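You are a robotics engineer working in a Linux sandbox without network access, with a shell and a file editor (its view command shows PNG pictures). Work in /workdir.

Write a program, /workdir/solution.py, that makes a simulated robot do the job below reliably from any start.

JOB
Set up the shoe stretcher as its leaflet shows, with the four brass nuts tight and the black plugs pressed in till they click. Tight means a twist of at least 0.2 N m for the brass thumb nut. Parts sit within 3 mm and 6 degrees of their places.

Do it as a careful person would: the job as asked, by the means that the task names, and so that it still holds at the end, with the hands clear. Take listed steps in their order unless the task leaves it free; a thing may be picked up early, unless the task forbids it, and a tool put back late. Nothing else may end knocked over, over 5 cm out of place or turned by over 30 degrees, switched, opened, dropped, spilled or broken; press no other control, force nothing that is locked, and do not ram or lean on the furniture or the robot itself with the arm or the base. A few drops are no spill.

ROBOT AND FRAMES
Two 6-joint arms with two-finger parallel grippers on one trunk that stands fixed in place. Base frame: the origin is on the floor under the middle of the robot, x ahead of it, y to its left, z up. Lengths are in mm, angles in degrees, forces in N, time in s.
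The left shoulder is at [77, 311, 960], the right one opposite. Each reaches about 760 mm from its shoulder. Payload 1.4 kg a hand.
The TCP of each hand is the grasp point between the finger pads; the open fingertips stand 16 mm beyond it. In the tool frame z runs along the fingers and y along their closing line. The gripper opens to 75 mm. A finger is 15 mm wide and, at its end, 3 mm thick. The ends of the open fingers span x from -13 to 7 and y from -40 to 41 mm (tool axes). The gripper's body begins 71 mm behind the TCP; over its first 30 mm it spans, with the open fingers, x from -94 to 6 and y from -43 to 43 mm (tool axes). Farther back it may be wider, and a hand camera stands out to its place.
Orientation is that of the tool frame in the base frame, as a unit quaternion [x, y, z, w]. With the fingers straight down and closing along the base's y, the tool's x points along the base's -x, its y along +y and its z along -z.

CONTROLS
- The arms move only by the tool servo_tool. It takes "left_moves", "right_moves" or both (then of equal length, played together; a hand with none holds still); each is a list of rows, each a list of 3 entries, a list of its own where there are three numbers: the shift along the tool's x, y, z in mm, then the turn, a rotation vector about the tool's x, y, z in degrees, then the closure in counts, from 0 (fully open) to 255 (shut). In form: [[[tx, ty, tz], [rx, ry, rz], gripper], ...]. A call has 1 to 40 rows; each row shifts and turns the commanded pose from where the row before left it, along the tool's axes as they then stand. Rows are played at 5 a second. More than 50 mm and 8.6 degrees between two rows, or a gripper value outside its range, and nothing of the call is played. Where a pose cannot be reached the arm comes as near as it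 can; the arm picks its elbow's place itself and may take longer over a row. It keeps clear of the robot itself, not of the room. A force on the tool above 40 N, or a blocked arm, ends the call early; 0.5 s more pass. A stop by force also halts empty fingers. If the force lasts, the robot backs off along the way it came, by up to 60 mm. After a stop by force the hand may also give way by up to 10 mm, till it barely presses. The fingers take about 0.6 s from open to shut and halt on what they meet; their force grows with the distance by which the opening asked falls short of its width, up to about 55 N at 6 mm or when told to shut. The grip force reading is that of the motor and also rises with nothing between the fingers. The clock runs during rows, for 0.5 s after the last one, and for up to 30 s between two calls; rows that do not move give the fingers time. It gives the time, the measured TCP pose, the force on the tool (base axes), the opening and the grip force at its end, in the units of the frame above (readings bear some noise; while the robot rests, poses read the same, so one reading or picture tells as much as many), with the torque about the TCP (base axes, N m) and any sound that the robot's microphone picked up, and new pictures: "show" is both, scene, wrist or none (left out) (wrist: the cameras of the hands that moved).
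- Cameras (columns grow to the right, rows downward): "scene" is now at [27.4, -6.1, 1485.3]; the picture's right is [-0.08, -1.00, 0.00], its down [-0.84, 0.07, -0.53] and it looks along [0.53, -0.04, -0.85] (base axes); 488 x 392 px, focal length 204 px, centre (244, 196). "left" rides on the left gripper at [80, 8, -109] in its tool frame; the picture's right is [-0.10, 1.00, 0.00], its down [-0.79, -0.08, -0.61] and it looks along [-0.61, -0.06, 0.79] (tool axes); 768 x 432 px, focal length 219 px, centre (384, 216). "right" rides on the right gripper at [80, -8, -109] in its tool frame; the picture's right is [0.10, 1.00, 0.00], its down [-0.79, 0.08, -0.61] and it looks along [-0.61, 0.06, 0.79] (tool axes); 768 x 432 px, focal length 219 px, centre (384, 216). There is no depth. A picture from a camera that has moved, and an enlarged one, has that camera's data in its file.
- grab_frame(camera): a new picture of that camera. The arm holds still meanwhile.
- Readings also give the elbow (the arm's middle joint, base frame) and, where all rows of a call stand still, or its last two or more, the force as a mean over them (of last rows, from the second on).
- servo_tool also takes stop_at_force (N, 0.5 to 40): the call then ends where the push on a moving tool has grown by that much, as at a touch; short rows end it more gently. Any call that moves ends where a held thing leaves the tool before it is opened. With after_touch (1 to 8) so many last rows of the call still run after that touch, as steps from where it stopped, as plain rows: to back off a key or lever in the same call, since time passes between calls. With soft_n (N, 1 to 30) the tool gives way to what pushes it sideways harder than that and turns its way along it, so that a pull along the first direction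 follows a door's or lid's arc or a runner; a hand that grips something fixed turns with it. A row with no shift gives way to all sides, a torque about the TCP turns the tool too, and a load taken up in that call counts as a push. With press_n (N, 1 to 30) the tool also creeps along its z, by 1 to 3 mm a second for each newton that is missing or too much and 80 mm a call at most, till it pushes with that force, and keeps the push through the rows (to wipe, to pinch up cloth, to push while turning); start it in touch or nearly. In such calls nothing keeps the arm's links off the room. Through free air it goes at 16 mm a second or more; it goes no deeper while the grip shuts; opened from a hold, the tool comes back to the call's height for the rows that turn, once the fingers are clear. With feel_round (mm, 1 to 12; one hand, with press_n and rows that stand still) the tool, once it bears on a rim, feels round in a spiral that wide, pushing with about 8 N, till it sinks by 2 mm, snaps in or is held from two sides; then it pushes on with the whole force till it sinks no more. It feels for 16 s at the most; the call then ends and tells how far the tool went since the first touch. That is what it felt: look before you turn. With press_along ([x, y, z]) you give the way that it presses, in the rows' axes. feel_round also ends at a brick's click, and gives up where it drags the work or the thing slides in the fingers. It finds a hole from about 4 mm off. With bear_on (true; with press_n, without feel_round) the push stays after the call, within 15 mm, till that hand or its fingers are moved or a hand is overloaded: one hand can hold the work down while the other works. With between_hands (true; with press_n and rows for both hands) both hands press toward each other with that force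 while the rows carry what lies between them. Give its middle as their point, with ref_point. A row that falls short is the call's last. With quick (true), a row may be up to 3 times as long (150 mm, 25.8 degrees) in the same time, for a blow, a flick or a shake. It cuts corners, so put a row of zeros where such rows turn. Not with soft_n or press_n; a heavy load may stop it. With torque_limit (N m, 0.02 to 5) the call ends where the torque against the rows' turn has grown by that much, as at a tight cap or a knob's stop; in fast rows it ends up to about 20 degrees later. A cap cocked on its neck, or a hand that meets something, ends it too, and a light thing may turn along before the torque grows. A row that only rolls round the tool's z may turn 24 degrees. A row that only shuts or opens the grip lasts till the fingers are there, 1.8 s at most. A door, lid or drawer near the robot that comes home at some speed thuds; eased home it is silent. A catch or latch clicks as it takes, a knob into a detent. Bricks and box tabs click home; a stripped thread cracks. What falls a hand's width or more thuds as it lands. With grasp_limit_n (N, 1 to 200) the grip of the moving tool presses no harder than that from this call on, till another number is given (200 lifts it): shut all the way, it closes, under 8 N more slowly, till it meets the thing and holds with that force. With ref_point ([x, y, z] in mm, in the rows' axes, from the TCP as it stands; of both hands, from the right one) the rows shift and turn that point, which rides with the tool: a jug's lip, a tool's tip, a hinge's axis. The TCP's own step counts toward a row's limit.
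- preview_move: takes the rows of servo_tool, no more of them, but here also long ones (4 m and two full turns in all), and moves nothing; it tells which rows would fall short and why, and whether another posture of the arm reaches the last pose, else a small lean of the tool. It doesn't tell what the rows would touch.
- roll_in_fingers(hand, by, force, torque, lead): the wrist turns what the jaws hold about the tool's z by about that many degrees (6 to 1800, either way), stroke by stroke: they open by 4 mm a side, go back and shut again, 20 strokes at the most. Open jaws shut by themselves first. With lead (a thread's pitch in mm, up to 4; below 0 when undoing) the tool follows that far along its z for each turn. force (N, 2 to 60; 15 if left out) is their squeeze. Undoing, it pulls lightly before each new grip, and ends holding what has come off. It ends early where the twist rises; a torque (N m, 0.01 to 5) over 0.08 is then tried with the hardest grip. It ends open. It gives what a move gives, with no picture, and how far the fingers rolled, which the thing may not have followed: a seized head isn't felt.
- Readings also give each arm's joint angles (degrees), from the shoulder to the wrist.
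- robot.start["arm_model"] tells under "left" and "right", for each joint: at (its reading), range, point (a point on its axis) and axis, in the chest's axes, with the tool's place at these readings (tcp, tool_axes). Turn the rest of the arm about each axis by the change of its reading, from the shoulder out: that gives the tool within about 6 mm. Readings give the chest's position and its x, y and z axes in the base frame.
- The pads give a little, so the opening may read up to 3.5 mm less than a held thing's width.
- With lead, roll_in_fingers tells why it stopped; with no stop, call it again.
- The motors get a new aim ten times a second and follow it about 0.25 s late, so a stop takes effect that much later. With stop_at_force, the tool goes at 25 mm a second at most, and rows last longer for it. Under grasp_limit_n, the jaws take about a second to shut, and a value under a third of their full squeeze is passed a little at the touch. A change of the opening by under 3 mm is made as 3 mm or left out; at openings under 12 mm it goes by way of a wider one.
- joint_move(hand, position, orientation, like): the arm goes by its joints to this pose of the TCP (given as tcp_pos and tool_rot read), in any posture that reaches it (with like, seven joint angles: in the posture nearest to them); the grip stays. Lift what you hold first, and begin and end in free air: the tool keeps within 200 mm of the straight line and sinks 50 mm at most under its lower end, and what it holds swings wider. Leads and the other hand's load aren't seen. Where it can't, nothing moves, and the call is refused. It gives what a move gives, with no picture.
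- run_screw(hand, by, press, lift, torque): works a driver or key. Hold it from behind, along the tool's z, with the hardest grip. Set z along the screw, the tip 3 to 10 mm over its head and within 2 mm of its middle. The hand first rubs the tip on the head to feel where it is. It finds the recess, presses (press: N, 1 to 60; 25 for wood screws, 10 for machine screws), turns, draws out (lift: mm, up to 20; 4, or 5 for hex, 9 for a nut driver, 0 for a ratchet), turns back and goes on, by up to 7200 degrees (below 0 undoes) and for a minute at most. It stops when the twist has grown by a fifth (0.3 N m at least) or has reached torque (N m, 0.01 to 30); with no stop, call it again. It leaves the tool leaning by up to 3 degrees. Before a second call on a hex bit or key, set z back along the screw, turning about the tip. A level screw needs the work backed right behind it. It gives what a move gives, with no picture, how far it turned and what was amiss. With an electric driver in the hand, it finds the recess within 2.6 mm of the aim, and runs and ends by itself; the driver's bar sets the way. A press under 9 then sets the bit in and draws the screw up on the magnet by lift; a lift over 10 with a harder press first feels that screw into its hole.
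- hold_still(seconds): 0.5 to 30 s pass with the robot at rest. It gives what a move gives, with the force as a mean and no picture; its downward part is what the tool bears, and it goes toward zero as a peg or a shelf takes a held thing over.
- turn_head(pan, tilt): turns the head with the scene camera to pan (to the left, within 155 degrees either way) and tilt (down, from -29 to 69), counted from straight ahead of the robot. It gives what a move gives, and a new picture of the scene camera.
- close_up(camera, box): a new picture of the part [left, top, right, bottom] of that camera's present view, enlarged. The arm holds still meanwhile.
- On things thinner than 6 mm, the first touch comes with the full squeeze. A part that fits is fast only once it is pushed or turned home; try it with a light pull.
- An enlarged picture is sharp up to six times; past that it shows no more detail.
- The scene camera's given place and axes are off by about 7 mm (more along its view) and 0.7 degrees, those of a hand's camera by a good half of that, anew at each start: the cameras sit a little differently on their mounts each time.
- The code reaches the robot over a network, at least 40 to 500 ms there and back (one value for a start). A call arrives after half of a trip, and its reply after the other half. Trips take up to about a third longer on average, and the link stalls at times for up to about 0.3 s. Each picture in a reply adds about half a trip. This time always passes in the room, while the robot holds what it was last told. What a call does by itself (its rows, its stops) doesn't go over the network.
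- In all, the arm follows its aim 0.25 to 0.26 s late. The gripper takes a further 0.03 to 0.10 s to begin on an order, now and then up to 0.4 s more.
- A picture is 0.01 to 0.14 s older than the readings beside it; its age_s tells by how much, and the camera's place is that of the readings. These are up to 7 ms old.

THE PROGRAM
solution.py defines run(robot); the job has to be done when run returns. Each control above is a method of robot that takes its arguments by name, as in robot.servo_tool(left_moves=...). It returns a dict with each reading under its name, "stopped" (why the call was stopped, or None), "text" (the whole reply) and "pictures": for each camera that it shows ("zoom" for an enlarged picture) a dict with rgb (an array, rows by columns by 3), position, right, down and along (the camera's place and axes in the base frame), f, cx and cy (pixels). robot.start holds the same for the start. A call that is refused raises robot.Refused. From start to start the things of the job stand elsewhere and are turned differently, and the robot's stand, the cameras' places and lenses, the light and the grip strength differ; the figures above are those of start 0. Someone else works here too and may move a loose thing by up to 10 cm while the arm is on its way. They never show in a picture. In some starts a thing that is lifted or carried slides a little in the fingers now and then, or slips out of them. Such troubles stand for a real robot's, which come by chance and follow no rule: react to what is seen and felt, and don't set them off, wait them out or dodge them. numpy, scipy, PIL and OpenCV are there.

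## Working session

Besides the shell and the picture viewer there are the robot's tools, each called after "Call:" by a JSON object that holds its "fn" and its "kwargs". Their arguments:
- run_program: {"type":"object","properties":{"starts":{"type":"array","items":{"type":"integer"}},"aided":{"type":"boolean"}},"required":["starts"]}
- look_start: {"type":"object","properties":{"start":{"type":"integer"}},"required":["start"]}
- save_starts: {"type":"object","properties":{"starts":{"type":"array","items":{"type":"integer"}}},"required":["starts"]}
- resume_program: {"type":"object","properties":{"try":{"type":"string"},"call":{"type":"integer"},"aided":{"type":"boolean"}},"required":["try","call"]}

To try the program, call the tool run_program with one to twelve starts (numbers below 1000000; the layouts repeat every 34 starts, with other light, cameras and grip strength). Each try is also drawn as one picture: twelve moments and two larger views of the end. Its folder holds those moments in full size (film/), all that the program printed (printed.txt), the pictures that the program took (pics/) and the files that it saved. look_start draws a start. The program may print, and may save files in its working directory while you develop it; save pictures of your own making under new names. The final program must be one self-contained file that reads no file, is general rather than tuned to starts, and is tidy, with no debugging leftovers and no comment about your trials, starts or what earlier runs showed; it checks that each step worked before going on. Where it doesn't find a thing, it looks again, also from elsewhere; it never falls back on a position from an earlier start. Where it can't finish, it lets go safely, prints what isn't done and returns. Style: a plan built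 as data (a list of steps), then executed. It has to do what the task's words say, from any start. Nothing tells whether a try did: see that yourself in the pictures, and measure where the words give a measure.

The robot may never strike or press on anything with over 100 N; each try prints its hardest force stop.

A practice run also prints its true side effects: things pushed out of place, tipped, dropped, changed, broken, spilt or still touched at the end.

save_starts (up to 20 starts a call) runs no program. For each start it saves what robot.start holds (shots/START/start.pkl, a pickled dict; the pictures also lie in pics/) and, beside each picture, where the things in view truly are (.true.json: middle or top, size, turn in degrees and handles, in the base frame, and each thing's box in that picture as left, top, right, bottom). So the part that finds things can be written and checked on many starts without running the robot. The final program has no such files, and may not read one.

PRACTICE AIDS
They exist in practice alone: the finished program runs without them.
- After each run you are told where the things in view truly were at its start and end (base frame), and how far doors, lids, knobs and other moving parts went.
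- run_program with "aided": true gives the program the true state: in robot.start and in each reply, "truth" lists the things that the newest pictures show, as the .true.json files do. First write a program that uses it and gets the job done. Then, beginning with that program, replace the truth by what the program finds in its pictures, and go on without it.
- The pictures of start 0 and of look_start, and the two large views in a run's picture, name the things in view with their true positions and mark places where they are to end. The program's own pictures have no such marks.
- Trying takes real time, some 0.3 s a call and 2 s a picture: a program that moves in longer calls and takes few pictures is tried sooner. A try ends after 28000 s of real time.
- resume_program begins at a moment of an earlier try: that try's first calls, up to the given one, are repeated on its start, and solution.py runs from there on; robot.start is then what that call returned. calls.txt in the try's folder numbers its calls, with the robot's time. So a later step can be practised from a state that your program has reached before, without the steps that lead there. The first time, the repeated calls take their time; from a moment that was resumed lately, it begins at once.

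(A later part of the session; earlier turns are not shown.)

```bash
cd /workdir; cat src/g_plans.py
```

```text
# ---------------------------------------------------------------- planning grasps and ways

ROOM_COST = np.array([np.inf, 14, 6, 3, 1.6, 1, .5, .25, .1, 0])
OPENINGS = ((15, .2), (11, .5), (8, 1), (5.5, 2.5))
REGRASP, QUARTER_TURN, HOVER = 2.5, 8., 40.
BITE = (-2, 0, 9)
TILTS, ROUGH_TILTS = np.arange(-30, 56, 5), (-28, -15, -5, 10, 25, 40, 50, 55)
# Where along a part its sides are gripped, and how far above its underside the fingertips end.
GRIPS = {"heel riser": ((14, 4, 28), (2.5,)), "heel block": ((14, 4, 28), (12, 19)), "instep block": ((10, 2), (3,)),
         "wedge": ((-8, 8), (9, 15)), "inner toe": ((62, 50, 74), (8, 13)), "outer toe": ((45, 56, 34), (8, 13))}


def square_holds(kind):
    """Firm holds on a resting part: x, y, the fingers' heading, their tilts, the tips' height, and a cost."""
    if kind == "nut":
        return [(x, 0, 0, TILTS, low, .4 * (x != 0) + .6 * (low > 4)) for x in (0, -4, 3) for low in (3.5, 6.5)]
    if kind == "plug":
        return [(-6, 0, 180, (-35, -33), 2.2, 0), (-1, 0, 0, (48, 52, 55), 2.2, .5)]
    xs, lows = GRIPS[kind.replace("left ", "").replace("right ", "")]
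    solid = SHAPES[kind].solids[0]
    rim, found = solid.samples[(solid.samples[:, 2] < .1) & (np.abs(solid.along[:, 0]) > .7)], []
    for rank, x in enumerate(xs):
        near = rim[np.abs(rim[:, 0] - x) < 7]
        slope, y = np.mean([np.polyfit(side[:, 0] - x, side[:, 1], 1) for side in (near[near[:, 1] > 0], near[near[:, 1] < 0])], 0)
        found += [(x, y, np.degrees(slope) + back, TILTS, low, .3 * rank + .4 * (low > lows[0]))
                  for back in (0, 180) for low in lows]
    if kind == "wedge":
        found += [(9.5, 0, yaw, TILTS, low, .4 * (low > lows[0]) - .5) for yaw in (90, 270) for low in lows]
    middle = SHAPES[kind].centre
    return [(x - middle[0], y - middle[1], *rest) for x, y, *rest in found]


def rough_holds(kind):
    """Holds that only serve to move a part to a better place: as above, and a sideways lean."""
    lowest = {"plug": 2.5, "nut": 3.5}.get(kind) or square_holds(kind)[0][4]
    ends = (0, -5) if kind == "plug" else (0, -5, 5) if kind == "nut" else (0, -7, 7, -14, 14)
    variants = [*product(ends, (0,), (0, 3.5)), *product((0,), (12, -12) if kind == "plug" else (12, -12, 24, -24), (0,))]
    yaws = {"nut": [0], "plug": range(0, 360, 15), "wedge": range(0, 360, 15), "instep block": range(0, 360, 15)}.get(
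        kind, [back + skew for back in (0, 180) for skew in (-24, -12, 0, 12, 24)])
    for yaw, (ahead, aside, higher) in product(yaws, variants):
        skew = min(abs(wrap(2 * yaw)) / 2, 12 + abs(wrap(4 * yaw)) / 4)
        cost = .3 + min(skew / 6, 3) + abs(aside) / 4 + abs(ahead) / 5 + higher / 3.5
        yield (*(ahead * turn("z", yaw)[:2, 0]), yaw, ROUGH_TILTS, lowest + higher, cost, aside)
    if "heel" in kind:
        yield from ((0, 0, yaw, TILTS, lowest, 7, 0) for yaw in (90, 270))


def turning_holds(points):
    """Holds on a part that lies the wrong way up, across wherever it is narrowest."""
    yaws, top = np.arange(0, 360, 5), points[:, 2].max()
    lengths, widths = np.ptp(at(turn("z", -yaws), points), axis=1).T[:2]
    narrow = (widths < ndimage.minimum_filter(widths, 5, mode="wrap") + .02) & (widths < 66)
    for yaw, length in zip(yaws[narrow], lengths[narrow]):
        for ahead, low in product((0, -.2, .2), {2.5, max(top / 2 - 5, 2.5), max(top - 14, 2.5)}):
            yield (*(ahead * min(length, 70) * turn("z", yaw)[:2, 0]), yaw, (-35, -25, -10, 10, 25, 40, 52), low, 3 * abs(ahead), 0)


class Grasps:
    """The poses of the tool in a part's frame that grip it as it lies; a firm one is square enough to fit the part with."""

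    def __init__(self, kind, tip=np.eye(4)):
        lying, rows = RESTING[kind] @ tip, []
        points = at(lying, SURFACES[kind])
        if lean(tip) > 1:
            holds = [(*hold, False) for hold in turning_holds(points)]
        else:
            holds = [(*hold, 0, True) for hold in square_holds(kind)] + [(*hold, False) for hold in rough_holds(kind)]
        for x, y, yaw, tilts, low, cost, aside, firm in holds:
            place = shift(x, y) @ turn("z", yaw)
            local = at(inv(place), points)
            across = local[np.abs(local[:, 0]) < 35, 1]
            width = np.ptp(across) + 10 * np.radians(abs(aside)) * (kind != "plug")
            for hand in turn("x", aside) @ hand_pose(0, np.array(tilts)):
                lowest = at(hand, box((-5, 6.5), (-width / 2 - 8, width / 2 + 8), (16,)))[:, 2].min()
                bite = at(hand, BITE)
                pose = place @ shift(-bite[0], (across.min() + across.max()) / 2 - bite[1], low - lowest) @ hand
                grasp = inv(lying) @ pose
                slips = lean(tip) > 1 and all(SHAPES[kind].solids[0].chord(pad, grasp[:3, 1]) < width - 5
                                              for pad in at(grasp, [(3, 0, 12), (-4, 0, 12)]))
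                if at(pose, (0, 0, 16))[2] < points[:, 2].max() - 5:
                    rows.append((grasp, width, cost + 15 * slips, firm))
        self.pose, self.width, self.cost, self.firm = (np.array(column) for column in zip(*rows))


SURFACES = {kind: np.vstack([np.vstack([solid.points, solid.samples[::3], solid.centre]) for solid in shape.solids])
            for kind, shape in SHAPES.items()}
GRASPS = {kind: Grasps(kind) for kind in NEEDED}


def catches(kind, seat):
    """The heights above its seat at which a part can catch on a pin or on the edge of a hole."""
    if kind == "plug":
        return [9.1]
    if "toe" in kind:
        return [PIN_TOP, PIN_TOP - 6]
    return [top - seat[2, 3] for top in (POST_TOP, 46, DOWEL_TOP)[:1 if kind == "nut" else 3]]


def spins(kind, seated):
    """The turns about its own axis that leave a part as it is, as far as a grasp goes."""
    return turn("z", np.arange(0, 360, 15. if seated else 10.) if kind == "nut" or kind == "plug" and seated else np.zeros(1))


def assess(arm, relief, tools, width, rise=HOVER):
    """What it costs to come straight down to each tool pose, and how wide the fingers should be there."""
    cost, gap = np.full(tools.shape[:-2], np.inf), np.zeros(tools.shape[:-2])
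    q = arm.calibration.joints(tools)
    ok = within(q) & (tools[..., 2, 2] < -.2)
    above = q.copy()
    above[ok] = arm.calibration.joints(shift(z=rise) @ tools[ok])
    ok &= within(above)
    width = np.broadcast_to(width, ok.shape)
    for k in np.array_split(np.argwhere(ok), ok.sum() // 1000 + 1):
        k = tuple(k.T)
        frames = arm.calibration.frames(q[k])
        body = ROOM_COST[body_room(arm, relief, frames)]
        reach = np.linalg.norm(finger_points(0.)[:, ::2], axis=1)
        gaps = np.minimum([width[k] + more for more, _ in OPENINGS], 75)
        fingers = [ROOM_COST[relief.room(at(frames[6], finger_points(wide)), 1 + reach / 50, ramp(reach, 40, 200))]
                   + extra + 3 * ramp(wide - width[k], more, 0) + np.where(wide < width[k] + 2, np.inf, 0)
                   for wide, (more, extra) in zip(gaps, OPENINGS)]
        limits = np.minimum(np.minimum(q[k], above[k]) - LOWEST, HIGHEST - np.maximum(q[k], above[k]))
        cramped = 2 * ramp(limits[:, 2:], 14, 3).max(1) + 3 * ramp(np.minimum(q[k], above[k])[:, 2], 50, 32)
        steep = (np.degrees(np.arccos(np.clip(-frames[6][:, 2, 2], -1, 1))) / 55) ** 2 + .3 * frames[6][:, 2, 0].clip(0)
        gap[k] = np.take_along_axis(gaps, np.argmin(fingers, 0)[None], 0)[0]
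        own = ROOM_COST[own_room(arm, q[k] + lag(arm.sign, q[k], np.tanh(2 * (q[k] - above[k]))), gap[k])]
        cost[k] = np.maximum(body + np.min(fingers, 0), own) + cramped + steep
    for failed in arm.shunned:
        like = (tools[..., :3, :3] * failed[:3, :3]).sum((-1, -2)) > 1 + 2 * np.cos(np.radians(20))
        cost += 3 * (like & (np.linalg.norm((tools - failed)[..., :3, 3], axis=-1) < 25))
    return cost, gap


def best_spin(arm, relief, kind, poses, grasps, widths, seated=False):
    """For each pose of a part and each grasp: the cost, the tool's pose and the opening."""
    tools = poses[:, None, None] @ spins(kind, seated)[:, None] @ grasps
    if seated:
        cost, gap = assess(arm, relief, shift(z=4 * (kind == "plug")) @ tools, widths, max(HOVER, catches(kind, poses[0])[0] + 25))
    else:
        cost, gap = assess(arm, relief, tools, widths)
    i, j = np.indices((len(poses), len(grasps)))
    k = cost.argmin(1)
    return cost[i, k, j], tools[i, k, j], gap[i, k, j]


def grip_costs(room, relief, part):
    """What it costs to take a part where it lies, by arm and grasp."""
    grasps = GRASPS[part.kind]
    return np.array([best_spin(arm, relief, part.kind, part.pose[None], inv(part.tip) @ grasps.pose, grasps.width)[0][0]
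                     for arm in room.arms]) + grasps.cost


class Route:
    """The cheapest way of a part to its goal: which hand takes it how, and where it may be set down on the way.

    The goal is a seat, or several places on the table. Reluctance is an added cost for each arm."""

    def __init__(self, room, relief, part, goal, reluctance=(0, 0)):
        kind, grasps = part.kind, GRASPS[part.kind]
        holds = inv(part.tip) @ grasps.pose

        def costs(poses, wanted, holds=grasps.pose, seated=False):
            """By arm, pose and grasp."""
            table = np.full((len(room.arms), len(poses), len(grasps.cost)), np.inf)
            for arm, row, k in zip(room.arms, table, np.broadcast_to(wanted, table.shape[::2])):
                if k.any():
                    row[:, k] = best_spin(arm, relief, kind, poses, holds[k], grasps.width[k], seated)[0]
            return table

        def cheapest(table, count):
            return np.isfinite(table) & (table <= np.sort(table, None)[count])

        def laying():
            return (costs(shift(z=3) @ self.stops, cheapest(take, 30), holds) + self.rest[:, None]).min(1, initial=np.inf)

        take = grip_costs(room, relief, part) + np.array(reluctance)[:, None]
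        if goal.ndim == 3:
            self.stops, self.rest = goal, costs(goal, grasps.firm & (grasps.cost < .3)).min((0, 2))
            total = take + laying()
        else:
            self.stops, self.rest = np.zeros((0, 4, 4)), np.zeros(0)
            fit = costs(goal[None], grasps.firm, seated=True)[:, 0] + grasps.cost
            total = take + (fit if lean(part.tip) < 1 else np.inf)
        if goal.ndim == 2 and total.min() > 3 + REGRASP and np.isfinite(take).any():
            stops = room.stops(relief, kind)
            rest = (costs(stops, cheapest(fit, 7)) + fit[:, None]).min((0, 2)) + REGRASP
            best = np.argsort(rest)[:40]
            self.stops, self.rest = stops[best], rest[best]
            total = np.minimum(total, take + laying())
            for stride, enough in ((len(stops) // 45 * 2 + 1, 6 + 2 * REGRASP), (1, 25)):
                if total.min() > enough:
                    k = np.r_[best[:15], np.arange(len(stops))[::stride]]
                    self.stops, self.rest = stops[k], rest[k]
                    legs = costs(self.stops, grasps.cost < .4)
                    for _ in range(2):
                        onward = (legs + self.rest[:, None]).min(1, keepdims=True, initial=np.inf)
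                        self.rest = np.minimum(self.rest, (legs + onward).min((0, 2)) + REGRASP)
                    total = np.minimum(total, take + laying())
        a, g = np.unravel_index(total.argmin(), total.shape)
        self.cost, self.arm, self.grasp, self.width = total[a, g], room.arms[a], holds[g], grasps.width[g]
        self.firm = grasps.firm[g] and lean(part.tip) < 1
        _, self.tool, self.gap = (x[0, 0] for x in best_spin(self.arm, relief, kind, part.pose[None], holds[g, None], self.width))


def releases(arm, kind, grasp, width):
    """With each of DOWNS pointing down: what it costs to let go of a part, and how high over the table it then is."""
    hand = at(grasp, np.vstack([finger_points(width + OPENINGS[2][0]), hand_points(arm)]))
    height = np.maximum((hand @ DOWNS.T).max(0) + 6 - (SHAPES[kind].points @ DOWNS.T).max(0), 3)
    aside, ahead = (DOWNS @ grasp[:3, 1:3]).T
    cost = QUARTER_TURN * LIES[kind].turns + (height + LIES[kind].drop) / 6 + 2 * np.abs(aside)
    return np.where(ahead > .3, cost, np.inf), height


class Turn:
    """The cheapest way to take a part that lies the wrong way up, so that it can be let go nearer to its proper side."""

    firm, stops, rest = False, (), 0.

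    def __init__(self, room, relief, part, reluctance):
        grasps = Grasps(part.kind, part.tip)
        tools = part.pose @ grasps.pose
        costs, gaps = np.swapaxes([assess(arm, relief, tools, grasps.width) for arm in room.arms], 0, 1)
        costs += grasps.cost + np.array(reluctance)[:, None]
        for g in np.flatnonzero(np.isfinite(costs).any(0)):
            costs[:, g] += releases(room.arms[0], part.kind, grasps.pose[g], grasps.width[g])[0].min() - QUARTER_TURN
        a, g = np.unravel_index(costs.argmin(), costs.shape)
        self.cost, self.arm, self.tool, self.gap = costs[a, g], room.arms[a], tools[g], gaps[a, g]
        self.grasp, self.width = grasps.pose[g], grasps.width[g]


def tips_on(point, tilts):
    """Tool poses that set the lowest edge of the shut fingertips on a point."""
    hands = hand_pose(np.arange(0, 360, 15.)[:, None], np.array(tilts, float)).reshape(-1, 4, 4)
    tips = 16 * hands[:, :3, 2] + (2 + 2 * ramp(-hands[:, 2, :1], .25, .55)) * hands[:, :3, 0]
    tips[:, 2] = at(hands, [(-2.8, 0, 16), (5, 0, 16)])[..., 2].min(1)
    return shift(*(point - tips).T) @ hands


class Drag:
    """The cheapest way to slide a part toward a place where it can be gripped, with a finger over its edge or in a hole."""

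    COST, SHUT = 9., -3.
    WAYS = (turn("z", np.arange(0, 360, 15.))[:, None, :3, 0] * np.array([25, 45, 70, 100, 140, 190])[:, None]).reshape(-1, 3)

    def __init__(self, room, relief, part, reluctance=(0, 0)):
        self.cost, self.arm, self.gap = np.inf, room.arms[0], 0.
        contacts = [*self.over_edge(part), *self.in_holes(part)]
        tools, pulls, places, costs, strokes = (np.concatenate(column) for column in zip(*contacts))
        ways, grasps, levers = self.free_ways(room, relief, part), GRASPS[part.kind], places - part.middle()
        k = grasps.cost < (4 if part.kind == "plug" else .5)
        ends = shift(*ways.T) @ part.pose @ inv(part.tip)
        onward = np.min([(best_spin(arm, relief, part.kind, ends, grasps.pose[k], grasps.width[k])[0] + grasps.cost[k]).min(1)
                         for arm in room.arms], 0) + np.linalg.norm(ways, axis=1) / 40 + self.COST
        for arm, added in zip(room.arms, reluctance):
            first = assess(arm, relief, tools, self.SHUT, 25)[0] + costs
            for rest, way in sorted(zip(onward + added, ways), key=lambda pair: pair[0]):
                askew = 1 - pulls @ unit(way)
                askew = np.where(askew < .2, 10 * askew + np.abs(np.cross(levers, unit(way))[:, 2]) / 5, np.inf)
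                easy = np.argsort(first + askew)[:12]
                if rest + (first + askew).min() < self.cost:
                    path = shift(*np.linspace(0 * way, way, 9).T)[:, None] @ tools[easy]
                    cost = rest + (askew + costs)[easy] + assess(arm, relief, path, self.SHUT, 25)[0].max(0)
                    if cost.min() < self.cost:
                        best = easy[cost.argmin()]
                        self.cost, self.arm, self.tool = cost.min(), arm, tools[best]
                        self.way = unit(way) * min(np.linalg.norm(way), strokes[best])

    @staticmethod
    def over_edge(part):
        """Tool poses with a finger's back on the part; how each pulls, where it touches, its cost and its longest stroke.

        A flat finger only rolls a plug, and must stop before its tip gets over it."""
        points = at(part.pose, SURFACES[part.kind])
        for side, (x, y, z) in product((1, -1), ((-4, 5.3, 4), (-1, 3.7, 11))):
            hands = hand_pose(np.arange(0, 360, 7.5)[:, None], np.arange(14, 72, 4.)).reshape(-1, 4, 4) @ turn("z", 90 * side)
            faces = at(hands, [(0, -.98 * side, .19)])[:, 0]
            depth = faces @ points.T
            touching = ramp(depth - depth.min(1, keepdims=True), 2.5, 0)
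            touched = touching @ points / touching.sum(1, keepdims=True)
            touched += faces * (depth.min(1) - (touched * faces).sum(1))[:, None]
            flat = ramp(180 - lean(hands), 55, 70)
            strokes = np.where((flat > .3) & (part.kind == "plug"), 2 * (17 - z), np.inf)
            yield shift(*touched.T) @ hands @ shift(-x, y * side, -z), unit(faces * (1, 1, 0)), touched, 4 * flat + (z - 4) / 2, strokes

    @staticmethod
    def in_holes(part):
        """The same with a corner of the fingertips in one of the part's holes."""
        tips = finger_points(0.)[finger_points(0.)[:, 2] > 14]
        for (x, y, radius), roll in product(part.shape.holes, (0, 35, -35, 65, -65)):
            if radius > 4 and not part.tumbled():
                hands = hand_pose(np.arange(0, 360, 7.5)[:, None], np.arange(28, 66, 6.)).reshape(-1, 4, 4) @ turn("z", roll)
                corners = at(hands, tips)
                corners = corners[np.arange(len(hands)), corners[..., 2].argmin(1)]
                mouth, pulls = at(part.pose, (x, y, part.shape.top(x) - 1)), -unit(hands[:, :3, 2] * (1, 1, 0))
                foot = ((at(part.pose, part.shape.points) - mouth) @ pulls.T).max(0)
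                yield shift(*(mouth - corners).T) @ hands, pulls, mouth + 0 * pulls, 2 + 3 * ramp(foot, 25, 8), 70 + 0 * foot

    def free_ways(self, room, relief, part):
        points = at(part.pose, SURFACES[part.kind])
        points = points - 2 * unit(points - part.middle()) + np.linspace(0, 1, 12)[:, None, None, None] * self.WAYS[:, None]
        overlaps = (relief.heights.ravel()[relief.cells(points)] > 10 * TABLE + 20).sum(-1)
        safe = room.inside(part.middle() + self.WAYS) >= min(room.inside(part.middle()) - 4, 40)
        return self.WAYS[(overlaps <= overlaps[0]).all(0) & (overlaps[-1] == 0) & safe]


def best_move(room, relief, part, goal, reluctance=(0, 0)):
    route = Turn(room, relief, part, reluctance) if part.tumbled() else Route(room, relief, part, goal, reluctance)
    if route.cost < Drag.COST + 4 + 4 * (part.kind == "plug") or rise(part.kind, part.pose @ inv(part.tip)) > 1:
        return route
    return min(route, Drag(room, relief, part, reluctance), key=lambda move: move.cost)


def in_the_way(room, part, seat, cost):
    """The loose parts without which a part could be brought to its seat for clearly less than this cost."""
    def distance(other):
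        return np.linalg.norm(other.middle() - part.middle()) - other.shape.radius

    def cost_without(others):
        return best_move(room, room.relief(part, *others), part, seat).cost

    near = [other for kind in NEEDED for other in room.loose(kind) if other is not part and distance(other) < 200]
    least = cost_without(near)
    if not least < cost - 6:
        return []
    for other in sorted(near, key=distance, reverse=True):
        if len(near) > 1 and cost_without(set(near) - {other}) < least + 2.5:
            near.remove(other)
    return near


def hand_room(arm, relief, q, gap, held):
    """The margins that the hand, and the points that it holds, keep on their way at these joint angles."""
    frames = arm.calibration.frames(q)
    fingers = relief.room(at(frames[6], np.vstack([finger_points(gap), held])), 3, 1)
    return np.where(within(q, 1), np.min([fingers, body_room(arm, relief, frames), own_room(arm, q, gap)], 0), -1)


def plan_way(arm, relief, end, gap, held):
    """Joint angles from where the arm stands to end: straight up, low over or round whatever is between, and straight down."""
    def climb(q):
        tool = arm.calibration.frames(q)[6]
        path = arm.calibration.joints(shift(z=np.arange(0, 170, 10.)) @ tool)
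        path += q - path[0] if within(path[0], -5) else 0
        path[0] = q
        room = np.minimum(hand_room(arm, relief, np.nan_to_num(path), gap, held), len(Relief.MARGINS))
        room[1:][np.cumsum(~within(path[1:], 1)) > 0] = -2
        return path[:room.argmax() + 1], max(room.max(), 0)

    def drawn_in(q, radius):
        tool = arm.calibration.frames(q)[6]
        inward = (arm.shoulder() - tool[:3, 3]) * (1, 1, 0)
        nearer = arm.calibration.joints(shift(*inward * max(1 - radius / np.linalg.norm(inward), 0)) @ tool)
        return nearer if within(nearer, 5) else q

    def cross(corners, spare):
        """The way through these corners, lifted by the shoulder where it has to be, and its greatest height."""
        lifts = np.arange(0, 60, 2.)[:, None] * (0, -1, 0, 0, 0, 0)
        path = np.vstack([corners[:1], *(arm.swing_path(a, b, 15) for a, b in zip(corners, corners[1:]))])
        way = np.arange(len(path))
        wanted = np.minimum(np.minimum(first + way // 2, last + way[::-1] // 2), len(Relief.MARGINS)) - spare
        clear = np.array([hand_room(arm, relief, q + lifts, gap, held) for q in path]) >= wanted[:, None]
        lift = np.where(clear.any(1), clear.argmax(1), np.inf)
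        lift = (lift[:, None] - np.maximum(np.abs(way[:, None] - way) - 1, 0)).max(0)
        if not (np.isfinite(lift).all() and clear[way, lift.astype(int)].all()):
            return None, np.inf
        path = path + lifts[lift.astype(int)]
        return path, arm.calibration.frames(path)[6][:, 2, 3].max()

    (up, first), (down, last) = climb(arm.q), climb(end)
    ends = np.array([up[-1], down[-1]])
    low = max(arm.calibration.frames(ends)[6][:, 2, 3].max() + 20, 125)
    detours = [[], *([drawn_in(q, radius) for q in ends] for radius in (500, 420, 340)), [np.r_[q[0], PARKED[1:4], q[4:]] for q in ends]]
    for spare in (0, 2, 4, 9):
        over, least = None, np.inf
        for detour in detours:
            path, height = cross(np.array([ends[0], *detour, ends[1]]), spare) if least > low else (None, np.inf)
            if height < least - 15:
                over, least = path, height
        if over is not None:
            return np.vstack([up[1:][::-2][::-1], arm.swing_path(up[-1], over[0]), over[1:][::-2][::-1],
                              arm.swing_path(over[-1], down[-1]), down[:-1][::2][::-1]])
    raise Trouble("no way for the hand was found")
```

```bash
cd /workdir; cat src/h_job.py src/f_room.py
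```

```text
# ---------------------------------------------------------------- looking

NOTHING = np.zeros((0, 3))
# Places of the hand over the plate (x, outward, z, inward heading, tilt) from which it is calibrated.
CALIBRATION_VIEWS = ((-120, 90, 170, 20, 15), (-40, 100, 130, 45, 25), (-60, 60, 130, 100, 15), (0, 160, 110, 80, 35),
                     (0, 90, 120, 0, 35), (-90, 40, 110, -40, 20), (-130, 70, 110, 0, -10), (-60, 120, 110, 0, 45))


def note(*words):
    pass


def widths_for(doubt):
    deviation = np.sqrt(doubt[:3, :3].trace() + 4 * doubt[3:, 3:].trace())
    return [width for width in (40, 28, 20, 14, 9, 6, 3) if width < 2.5 * deviation + 3] + [1.5, 1]


class Eyes:
    """Keeps the knowledge of the room and the arms' calibration up to date."""

    def __init__(self, robot):
        self.link = Link(robot)
        self.arms = list(self.link.arms.values())
        for arm in self.arms:
            arm.white = white_of(robot.start["pictures"][arm.name]["rgb"])
        self.room = self.head = None

    def travel(self, arm, q, held=NOTHING, without=None, rest=2):
        """Takes the arm to joint angles q round everything known, with the other arm out of the way."""
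        for other in self.arms:
            if other is not arm:
                self.park(other)
        if not within(q, 0):
            raise Trouble("the place is out of reach")
        if np.abs(q - arm.q).max() > 25:
            arm.bias, arm.misses = np.zeros(3), 0
        for _ in range(3):
            stopped = arm.send(arm.lead(plan_way(arm, self.room.relief(without), q, max(arm.gap, 1.), held)), rest=rest)
            if stopped:
                raise Trouble(stopped)
            miss = untwist(inv(links(arm.sign, q)[6]) @ arm.measured)
            if np.linalg.norm(miss[:3]) < 12 and np.linalg.norm(miss[3:]) < 2.5:
                return
            note("travel missed", miss)
            arm.relax()
        raise Trouble("the arm did not get to its place")

    def park(self, arm):
        if np.abs(arm.q - PARKED).max() > 6:
            way = plan_way(arm, self.room.relief(), PARKED, max(arm.gap, 1.), NOTHING) if self.room else arm.swing_path(arm.q, PARKED)
            arm.send(arm.lead(way))

    def overview(self):
        for arm in self.arms:
            self.park(arm)
        self.link.call("turn_head", pan=2, tilt=60)
        return View(self.link.overview(SEARCHED))

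    def survey(self):
        view = self.overview()
        plate = find_plate(view)
        if plate is None:
            raise Trouble("the base plate was not found")
        self.head, plate = inv(plate), view.given @ plate
        robot = inv(shift(*plate[:2, 3], 757) @ turn("z", heading(plate)))
        for arm in self.arms:
            arm.calibration.base = robot
        self.room = Room(find_slab(view, self.head, robot), self.arms, table_plan(view, self.head))
        self.take_in(find_parts(view, self.head, ways_to_lie(SHAPES), *self.room.bounds()))
        self.room.survey()

    def missing(self):
        return [kind for kind in SHAPES if sum(part.kind == kind for part in self.room.parts) < STOCK[kind]]

    def take_in(self, found, least=SURE, most=99):
        """Adds newly found parts as far as the kit has them.

        Places where something new has turned up are trusted; those beyond reach, or looked at in vain, are doubted."""
        def merit(part):
            far = ramp(min(np.linalg.norm((arm.shoulder() - part.middle())[:2]) for arm in self.arms), 750, 800)
            return (part.merit + .3 * any(np.linalg.norm(place - part.middle()[:2]) < 25 for place in newcomers) - .5 * far
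                    - .55 * sum(np.linalg.norm((place - part.middle())[:2]) < 12 for place in self.room.denied))

        newcomers = self.room.newcomers() if self.room.upset else []
        supported, count = self.room.support(), len(self.room.parts)
        for part in sorted(found, key=merit, reverse=True):
            if merit(part) > least and part.kind in self.missing() and supported(part) and len(self.room.parts) < count + most:
                self.room.parts.append(part)

    def cover(self, arm, without=None):
        """What may stand in the way of the hand camera's view."""
        world = inv(arm.camera())
        return [(hand_shape(arm.gap + 1), inv(arm.calibration.camera())), (SLAB, world @ self.room.robot @ shift(3)),
                *((part.shape, world @ part.pose) for part in self.room.parts if part is not without)]

    def see_plate(self, arm, view, least=.3):
        calibration, guess = arm.calibration, inv(arm.camera())
        doubt = carried(calibration.camera_doubt(arm.q, arm.play), guess)
        fit = track(view, PLATE, guess, doubt, self.cover(arm), widths_for(doubt))
        note("plate", fit.share, fit.holes, fit.length, untwist(inv(arm.tool()) @ inv(calibration.camera() @ fit.pose)))
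        if fit.share > least and fit.length > 300 * least:
            calibration.learn(arm.q, arm.play, fit)
            return True
        return False

    def calibrate(self, side):
        arm = self.link.arms[side]
        calibration, good = arm.calibration, 0
        arm.set_grip(75)
        for x, y, z, yaw, tilt in CALIBRATION_VIEWS:
            poses = shift(x - np.arange(0, 200, 20.), -arm.sign * y, z) @ hand_pose(arm.sign * yaw, tilt)
            q = calibration.joints(poses)
            q = q[within(q, 8)]
            q = q[hand_room(arm, self.room.relief(), q, 75., NOTHING) == len(Relief.MARGINS)]
            if len(q):
                self.travel(arm, q[0], rest=4)
                view = arm.look()
                good += self.see_plate(arm, view, .5)
                tool = inv(calibration.camera())
                doubt = carried(calibration.doubt[18:24, 18:24], tool) + spread(.3, .3, .3, .1, .1, .1)
                fit = track(view, fingers_shape(arm.gap), tool, doubt, [(Shape([Solid(PALM)]), tool)], (8, 5, 3, 1.5, 1))
                if fit.share > .5:
                    calibration.learn_fingers(fit)
        if good < 4:
            raise Trouble(f"the {arm.name} hand's camera could not be calibrated")

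    def close_look(self, arm, part, margin):
        return arm.look(at(part.pose, part.shape.centre) + box((-1, 1), (-1, 1), (-.6, .6)) * (.75 * part.shape.radius + margin))

    def see_loose(self, arm, part, least=.78):
        """Refines a loose part's pose, and which way up it lies; tells whether the part is there."""
        view, camera, cover = self.close_look(arm, part, 16), arm.camera(), self.cover(arm, part)
        flat, fit = settle(view, camera, part.kind, part.pose @ inv(part.tip), cover, (12, 8, 5, 3, 1.5, 1, 1), part.tip)
        (*place, yaw), level = spot(part.kind, flat), shift(z=rise(part.kind, flat))
        choices, rivals = [(flat, fit, part.tip)], []
        if part.kind == "plug" and fit.share > .1 and (fit.share < .8 or part.ambiguous):
            rivals = list(product(map(tipped, (0, 30, 68, 90)), range(0, 360, 30)))
        elif part.kind in self.room.upset:
            rivals = [(tip, yaw) for tip in (np.eye(4), *LIES[part.kind].tips) if tip[2, 2] * part.tip[2, 2] < -.9]
        for tip, yaw in rivals:
            guess = level @ resting(part.kind, *place, yaw)
            choices.append((*settle(view, camera, part.kind, guess, cover, (7, 4, 2.5, 1.5, 1), tip), tip))
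        merits = [fit.share - lean(tip) / 2000 + .08 * (part.kind != "plug") * fit.length / part.shape.radius for _, fit, tip in choices]
        flat, fit, tip = choices[np.argmax(merits)]
        note("rival", np.array(merits[:2]) * 100)
        if rivals and part.kind == "plug":
            part.ambiguous = any(merit > max(merits) - .08 and (a @ b)[:3, 2] @ (flat @ tip)[:3, 2] < .5
                                 for merit, (a, _, b) in zip(merits, choices))
        note("loose", part.kind, fit.share, fit.holes, fit.length / part.shape.radius, float(lean(tip)), np.subtract(spot(part.kind, flat), spot(part.kind, part.pose @ inv(part.tip))))
        seen = fit.share + .15 * (fit.holes > .8) > least and fit.length > 2 * part.shape.radius
        if seen:
            part.pose, part.tip = flat @ tip, tip
        return seen

    def see_held(self, arm, part, grasp):
        """The tool's pose in the frame of the part that it holds, or None. A slide in the fingers must show clearly."""
        part.pose = arm.tool() @ inv(grasp)
        view, mount, best = self.close_look(arm, part, 10), arm.calibration.camera(), None
        firm, slid = (carried(spread(*deviations), inv(grasp)) for deviations in ((1.5, .7, 1.5, 1.5, 2.5, 2), (6, 1, 6, 3, 12, 6)))
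        for doubt, widths in ((firm, (2.5, 1.5, 1, 1)), (firm, widths_for(firm / 9)), (slid, widths_for(slid / 9))):
            fit = track(view, part.shape, inv(grasp @ mount), doubt, self.cover(arm, part), widths)
            note("held", part.kind, fit.share, fit.holes, untwist(inv(grasp) @ inv(mount @ fit.pose)))
            if best is None or fit.share > best.share + .06 and (fit.share > .92 or best.share < .42):
                best = fit
        # The polished wedge mirrors what is round it, which hides much of its outline.
        return inv(mount @ best.pose) if best.share > (.25 if part.kind == "wedge" else .42) else None

    def see_fitted(self, arm, part):
        """How far a part sits above where it was put; looks from elsewhere before it gives the part up."""
        doubt = spread(.5, .5, 3, 1, 1, .01) if part.kind in ("plug", "nut") else spread(1.2, 1.2, 3, 2, 2, 2)
        for again in (False, True):
            arm = again and self.look_over(part.middle()) or arm
            view = self.close_look(arm, part, 16)
            for height in (1.5, 9, 17, 27, 35, 47):
                fit = track(view, part.shape, inv(arm.camera()) @ shift(z=height) @ part.pose, doubt, self.cover(arm, part),
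                            (6, 4, 2.5, 1.5, 1))
                off = untwist(inv(part.pose) @ arm.camera() @ fit.pose)
                note("fitted", part.kind, fit.share, fit.holes, fit.length, off)
                if fit.share > (.45 if height < 2 else .65) and np.linalg.norm(off[:2]) < 5:
                    return off[2] - 1.5
        self.room.lose(part)
        raise Trouble(f"the {part.kind} is not on its seat")

    def look_over(self, point):
        """Brings a hand's camera high over a point, to a new place each time; gives the arm, or None if none gets there."""
        hands = hand_pose(np.arange(0, 360, 30.)[:, None], np.arange(-25, 56, 10.)).reshape(-1, 4, 4)
        relief, choices = self.room.relief(), []
        for arm, (spot_seen, added) in product(self.arms, (((0, -90, 220), 0), ((0, -150, 235), 2.5))):
            tools = shift(*(point - at(hands @ arm.calibration.mount, [spot_seen])[:, 0]).T) @ hands
            eyes = (tools @ arm.calibration.mount)[:, :3, 3]
            robot = inv(self.room.robot)
            hidden = [SLAB.solids[0].hides(eye, at(robot, [point]), 20.)[0] for eye in at(robot, eyes)]
            cost = assess(arm, relief, tools, 58., 0)[0] + 8 * (1 - unit(eyes - point)[:, 2]) + 5. * np.array(hidden)
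            choices.append((cost.min() + added + (np.abs(arm.q - PARKED).max() < 6) / 2, arm, tools[cost.argmin()]))
        cost, arm, tool = min(choices, key=lambda choice: choice[0])
        if not np.isfinite(cost):
            return None
        arm.shunned.append(tool)
        self.travel(arm, arm.calibration.joints(tool), rest=3)
        return arm

    def find_round(self, arm, point, kinds, *without):
        """The parts that a hand's camera finds round a point, on the table or on other things."""
        view = arm.look(point + box((-140, 140), (-140, 140), (0,)))
        return find_parts(view, arm.camera(), ways_to_lie(kinds, self.room.upset), point[:2] - 125, point[:2] + 125, self.cover(arm)[:2],
                          [part for part in self.room.parts if part not in without], self.room.support(*without))

    def find_again(self, part, fallen=False):
        """Looks for a part from high over the place where it was; tells whether it has moved."""
        place, tip = part.middle(), part.tip
        arm = self.look_over(place)
        if fallen or not (arm and self.see_loose(arm, part)):
            found = self.find_round(arm, place, [part.kind], part) if arm else []
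            note("round", [(round(float(x.merit), 2), round(float(lean(x.tip))), x.middle() - place) for x in found[:3]])
            if found:
                best = max(found, key=lambda other: other.merit - np.linalg.norm(other.middle() - place) / 400)
                part.pose, part.tip, part.ambiguous = best.pose, best.tip, best.ambiguous
            if not found or not self.see_loose(arm, part, .6):
                self.room.lose(part)
                raise Trouble(f"the {part.kind} is not seen where it was")
        return np.linalg.norm(part.middle() - place) > 10 or lean(inv(tip) @ part.tip) > 1

    def scan(self, places):
        """Looks for missing parts round these places with the hands' cameras."""
        found = []
        for x, y in places:
            point, kinds = np.array([x, y, TABLE]), [kind for kind in self.missing() if kind in NEEDED]
            arm = kinds and self.look_over(point)
            if arm:
                found += self.find_round(arm, point, kinds)
                self.take_in(found)
        self.room.survey()
        return found

    def scan_front(self):
        """Scans along the robot's front, where the head's camera does not see."""
        return self.scan(at(self.room.robot, box((200,), (0, -190, 190, -380, 380), (0,)))[:, :2])

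    def search(self, kind):
        """Looks everywhere for missing parts; doubtful finds of this kind count only when there is no other."""
        view = self.overview()
        places = [place[:2] for place in self.room.lost]
        self.room.plan, self.room.lost = table_plan(view, self.head), []
        self.room.survey()
        found = find_parts(view, self.head, ways_to_lie(self.missing()), *self.room.bounds(), known=self.room.parts)
        self.take_in(found)
        self.room.survey()
        note("newcomers", *self.room.newcomers(), "lost", *places)
        found += self.scan(self.room.newcomers() + places) + self.scan_front() + self.scan(box((-80, 70), (-70, 70), (0,))[:, :2])
        self.take_in([part for part in found if part.kind == kind], SURE if self.room.loose(kind) else .85, 1)
        self.room.survey()
        if not self.room.loose(kind):
            self.room.denied = []
            raise Trouble(f"no {kind} was found")


# ---------------------------------------------------------------- the room

AREA = (-400, -620), (460, 640)
# The part of the table in which things are looked for, in the robot's base frame.
SEARCHED = box((175, 830), (-540, 580), (740,))
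# The slab that the robot's trunk stands on, in the robot's base frame.
SLAB_FRONT, SLAB_TOP = 162., 858.
SLAB = Shape([Solid(box((-200, SLAB_FRONT + 2), (-430, 430), (797, SLAB_TOP + 2)), step=100)])


def find_slab(view, camera, robot):
    """Corrects the robot's pose in the world by the slab's front edge, where that stands out against the table."""
    xs, ys = np.arange(-24, 24.5, .5), np.arange(-420, 421, 20.)
    points = at(inv(camera) @ robot, box(SLAB_FRONT + xs, ys, (SLAB_TOP,))).reshape(len(xs), len(ys), 3)
    light = np.log(view.sample(view.pixels(points)).sum(-1) + 20)
    steps = light[2:] - light[:-2]
    clear = steps.max(0) > .35
    if clear.mean() < .5:
        return robot @ shift(6)
    slope, offset = stats.theilslopes(xs[1:-1][steps.argmax(0)][clear], ys[clear], method="joint")[:2]
    return robot @ shift(offset) @ turn("z", -np.degrees(slope))


def table_plan(view, camera):
    return Plan(view, camera, *AREA, TABLE, [(SLAB, inv(view.given) @ shift(24))])


def survey_table(plan, known):
    """Where the table is, and how tall the unknown things on it can be at most."""
    smooth = cv2.GaussianBlur(np.log(plan.rgb + 8), (0, 0), .6)
    rough = cv2.morphologyEx(smooth, cv2.MORPH_GRADIENT, disc(2)).max(-1)
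    plain = plan.valid & (rough < .035 + 2 * np.percentile(rough[plan.valid], 25)) & (plan.colourless > .5)
    own = np.max([polygon(plain.shape, plan.cells(at(pose, solid.points)))
                  for shape, pose in known for solid in shape.solids], 0)
    own = cv2.dilate(own, disc(10)) > 0
    labels = ndimage.label(cv2.morphologyEx(np.uint8(plain | own), cv2.MORPH_OPEN, disc(12)) > own)[0]
    touches = np.bincount(labels[cv2.dilate(np.uint8(own), disc(4)) > 0], minlength=labels.max() + 1)
    touches[0] = 0
    table = polygon(plain.shape, np.argwhere((touches > .12 * touches.sum())[labels]))
    bare = ndimage.binary_dilation((touches > 10)[labels], iterations=15, mask=plain | own)
    strange = 1 - cv2.dilate(np.uint8(bare | own), disc(2))
    standing = cv2.morphologyEx(strange * plan.valid, cv2.MORPH_OPEN, disc(4)) & cv2.erode(table, disc(10))
    heights, eye = np.full(plain.shape, TABLE, np.float32), ((plan.eye[:2] - plan.low) / CELL)[::-1]
    for z in np.arange(TABLE + 6, 250, 6):
        heights[standing > 0] = z
        k = (plan.eye[2] - TABLE) / (plan.eye[2] - z)
        standing &= cv2.warpAffine(strange, np.c_[k * np.eye(2), (1 - k) * eye], plain.shape[::-1],
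                                   flags=cv2.INTER_NEAREST | cv2.WARP_INVERSE_MAP, borderValue=1)
    return table > 0, heights


class Relief:
    """The heights of everything on the table, widened by each of several margins."""

    MARGINS = np.array([0, 1, 2, 3, 4, 6, 8, 11, 15])

    def __init__(self, clutter, things):
        self.heights = cv2.resize(np.int16(10 * clutter), None, fx=CELL, fy=CELL, interpolation=cv2.INTER_NEAREST)
        for shape, pose in things:
            for solid in shape.solids:
                points = at(pose, solid.points)
                cells = points[:, :2] - AREA[0]
                low = np.clip(cells.min(0) - 1, 0, self.heights.shape).astype(int)
                patch = self.heights[low[0]:int(max(cells[:, 0].max(), 0)) + 2, low[1]:int(max(cells[:, 1].max(), 0)) + 2]
                if patch.size:
                    np.maximum(patch, int(10 * points[:, 2].max()), out=patch, where=polygon(patch.shape, cells - low) > 0)
        layer, layers = self.heights, []
        for margin in range(self.MARGINS[-1] + 1):
            layers += [layer] * (margin in self.MARGINS)
            layer = cv2.dilate(layer, cv2.getStructuringElement((cv2.MORPH_CROSS, cv2.MORPH_RECT)[margin % 2], (3, 3)))
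        self.layers = np.stack(layers, -1).reshape(-1, len(layers))

    def cells(self, points):
        i, j = np.moveaxis(np.clip(points[..., :2] - AREA[0] + .5, 0, np.subtract(self.heights.shape, 1)).astype(int), -1, 0)
        return i * self.heights.shape[1] + j

    def room(self, points, need, slack):
        """How many margins each set of points keeps, passing above things by need plus slack times the margin."""
        cells, spare = self.cells(points), 10 * (points[..., 2] - need)
        slack = 10 * np.broadcast_to(slack, spare.shape)
        close = np.nonzero(self.layers[cells, -1] + slack * self.MARGINS[-1] > spare)
        kept = np.full(spare.shape, len(self.MARGINS))
        kept[close] = (self.layers[cells[close]] + slack[close][:, None] * self.MARGINS <= spare[close][:, None]).sum(1)
        return kept.min(-1)


FINGER = np.vstack([np.vstack([piece, Solid(piece, step=step).samples]) for piece, step in zip(finger(1, 0), (5, 12, 16))])
FINGER = FINGER[np.unique(np.round(FINGER / 2.5), axis=0, return_index=True)[1]]
FINGER = FINGER[FINGER[:, 2] > -57]


def finger_points(gaps):
    return np.concatenate([(FINGER + np.multiply.outer(gaps, (0, .5, 0))[..., None, :]) * (1, side, 1) for side in (1, -1)], -2)


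def hand_points(arm):
    """Points on the palm, the camera and the wrist, in the tool's frame."""
    camera = arm.calibration.mount @ shift(z=-11)
    return np.vstack([box(np.linspace(-94, 6.5, 8), np.linspace(-42, 42, 7), (-56,)),
                      box((-94, 6.5), np.linspace(-42, 42, 7), (-86,)),
                      at(camera, box(*[(-13, 0, 13)] * 3)), np.linspace((10, 0, -114), camera[:3, 3] - (15, 0, 0), 6),
                      lathe([(30, -110), (30, -140)], -44, n=8), ball(42, (-44, 0, -166))])


def body_points(arm, frames):
    """Points on the hand without its fingers, and on the forearm."""
    return np.concatenate([at(frames[6], hand_points(arm)), at(frames[3], box((-90, -55), (-32, 0, 32), (35, 75, 115))),
                           at(frames[2], lathe([(42, z) for z in (130, 190, 245, 275)], -ELBOW_OFFSET, n=8))], -2)


def body_room(arm, relief, frames):
    """How many margins the hand keeps without its fingers; the posts are thin enough to need a test of their own."""
    tops = at(inv(frames[6]), [pin for pin in PINS if pin[2] == POST_TOP])
    palm = (np.abs(tops - PALM.mean(0)) - np.ptp(PALM, axis=0) / 2 - (4, 4, 2)).max(-1).min(-1)
    return np.minimum(relief.room(body_points(arm, frames), 3, 1), np.searchsorted(Relief.MARGINS, palm))


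def own_room(arm, q, gap):
    """How many margins the hand keeps from the slab and the shoulder by the readings alone, which the robot goes by."""
    frames = links(arm.sign, q)
    x, _, z = np.moveaxis(np.concatenate([body_points(arm, frames), at(frames[6], finger_points(gap))], -2), -1, 0)
    hand = at(inv(frames[0]) @ frames[6], hand_points(arm))
    shoulder = np.maximum(np.hypot(hand[..., 0], hand[..., 1]) - 62, hand[..., 2] - 70).min(-1)
    return np.searchsorted(Relief.MARGINS, np.minimum(np.maximum(x - SLAB_FRONT, z - SLAB_TOP).min(-1), shoulder) - 1)


def zone(place, radius):
    """A round patch of the table, as high as the tallest part, to be kept clear of."""
    return Shape([Solid(lathe([(radius, TABLE), (radius, TABLE + 36)]), step=100)]), shift(*place[:2])


class Room:
    """What is known of the table and the things on it; robot is the pose of the robot's base frame, plan the newest overview.

    Bare is where the table has ever been seen free of unknown things; upset are the kinds of part that may have fallen."""

    def __init__(self, robot, arms, plan):
        self.robot, self.arms, self.plan = robot, arms, plan
        self.table = self.clutter = None
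        self.bare = np.zeros(plan.valid.shape, bool)
        self.parts, self.lost, self.denied, self.upset = [], [], [], set()

    def bounds(self):
        corners = at(self.robot, SEARCHED)[:, :2]
        return np.maximum(corners.min(0), (-360, -520)), np.minimum(corners.max(0), (440, 520))

    def loose(self, kind):
        return [part for part in self.parts if part.kind == kind and not part.fitted]

    def fitted(self, kind, seat):
        return min((part for part in self.parts if part.kind == kind and part.fitted),
                   key=lambda part: np.linalg.norm(part.pose[:3, 3] - seat[:3, 3]))

    def lose(self, part):
        """Forgets where a part is, and keeps the hands over the place where it may be."""
        self.parts.remove(part)
        self.denied.append(part.middle())
        self.lost.append(part.middle())
        self.upset.add(part.kind)

    def things(self, *without):
        return [(PLATE, np.eye(4)), (FITTINGS, np.eye(4))] + [(part.shape, part.pose) for part in self.parts if part not in without]

    def survey(self):
        self.table, self.clutter = survey_table(self.plan, self.things())
        self.bare |= self.table & (self.clutter <= TABLE)

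    def cells(self, points):
        return tuple(np.moveaxis(np.clip((points[..., :2] - AREA[0]) / CELL, 0, np.subtract(self.bare.shape, 1)).astype(int), -1, 0))

    def newcomers(self):
        """The places of unknown things that stand where the table was bare, the largest first."""
        labels, count = ndimage.label(ndimage.binary_opening(self.bare & (self.clutter > TABLE), disc(6)))
        spots = sorted((np.argwhere(labels == label + 1) for label in range(count)), key=len, reverse=True)
        return [AREA[0] + CELL * cells.mean(0) for cells in spots[:3]]

    def relief(self, *without, more=()):
        return Relief(self.clutter, [*self.things(*without), *more, *(zone(place, 150) for place in self.lost), (SLAB, self.robot)])

    def support(self, *without):
        """A test of whether a newly found part lies clear of the known ones and has something to rest on."""
        def test(part):
            points = at(part.pose, np.vstack([SURFACES[part.kind], part.shape.centre]))
            over = points[:, 2] - relief.heights.ravel()[relief.cells(points)] / 10
            return (over[-1] > 0 and over.min() < 5 and (self.bare[self.cells(part.middle())] or not part.tumbled())
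                    and not any(part.overlaps(other) for other in self.parts if other not in without))

        relief = Relief(np.full(self.plan.valid.shape, TABLE), self.things(*without))
        return test

    def inside(self, points):
        """How far points lie inside the table's edge."""
        depth = ndimage.distance_transform_edt(self.table) - ndimage.distance_transform_edt(~self.table)
        return CELL * depth[self.cells(points)]

    def free_spots(self, relief, radius, count=30):
        """Places on the table with this much space round them, for each arm in turn, the most spacious first."""
        free = self.table & (relief.heights[::int(CELL), ::int(CELL)] <= 10 * TABLE)
        space, spots = CELL * ndimage.distance_transform_edt(free), []
        x, y = np.meshgrid(*(np.arange(a, b, CELL) for a, b in zip(*AREA)), indexing="ij")
        for reached in [np.hypot(x - arm.shoulder()[0], y - arm.shoulder()[1]) < 560 for arm in self.arms] * count:
            k = np.unravel_index((space * reached).argmax(), space.shape)
            if space[k] * reached[k] > radius and len(spots) < count:
                spots.append((x[k], y[k]))
                space[np.hypot(x - x[k], y - y[k]) < 45] = 0
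        return spots

    def stops(self, relief, kind):
        """Poses in which a part could be laid down."""
        spots = self.free_spots(relief, 14 + min(SHAPES[kind].radius, 34), 10 if kind == "nut" else 30)
        stops = np.array([resting(kind, x, y, yaw) for x, y in spots
                          for yaw in range(0, 360, 360 if kind == "nut" else 20)]).reshape(-1, 4, 4)
        return stops[relief.room(at(stops, SURFACES[kind]), -.5, 0) >= 7]
```

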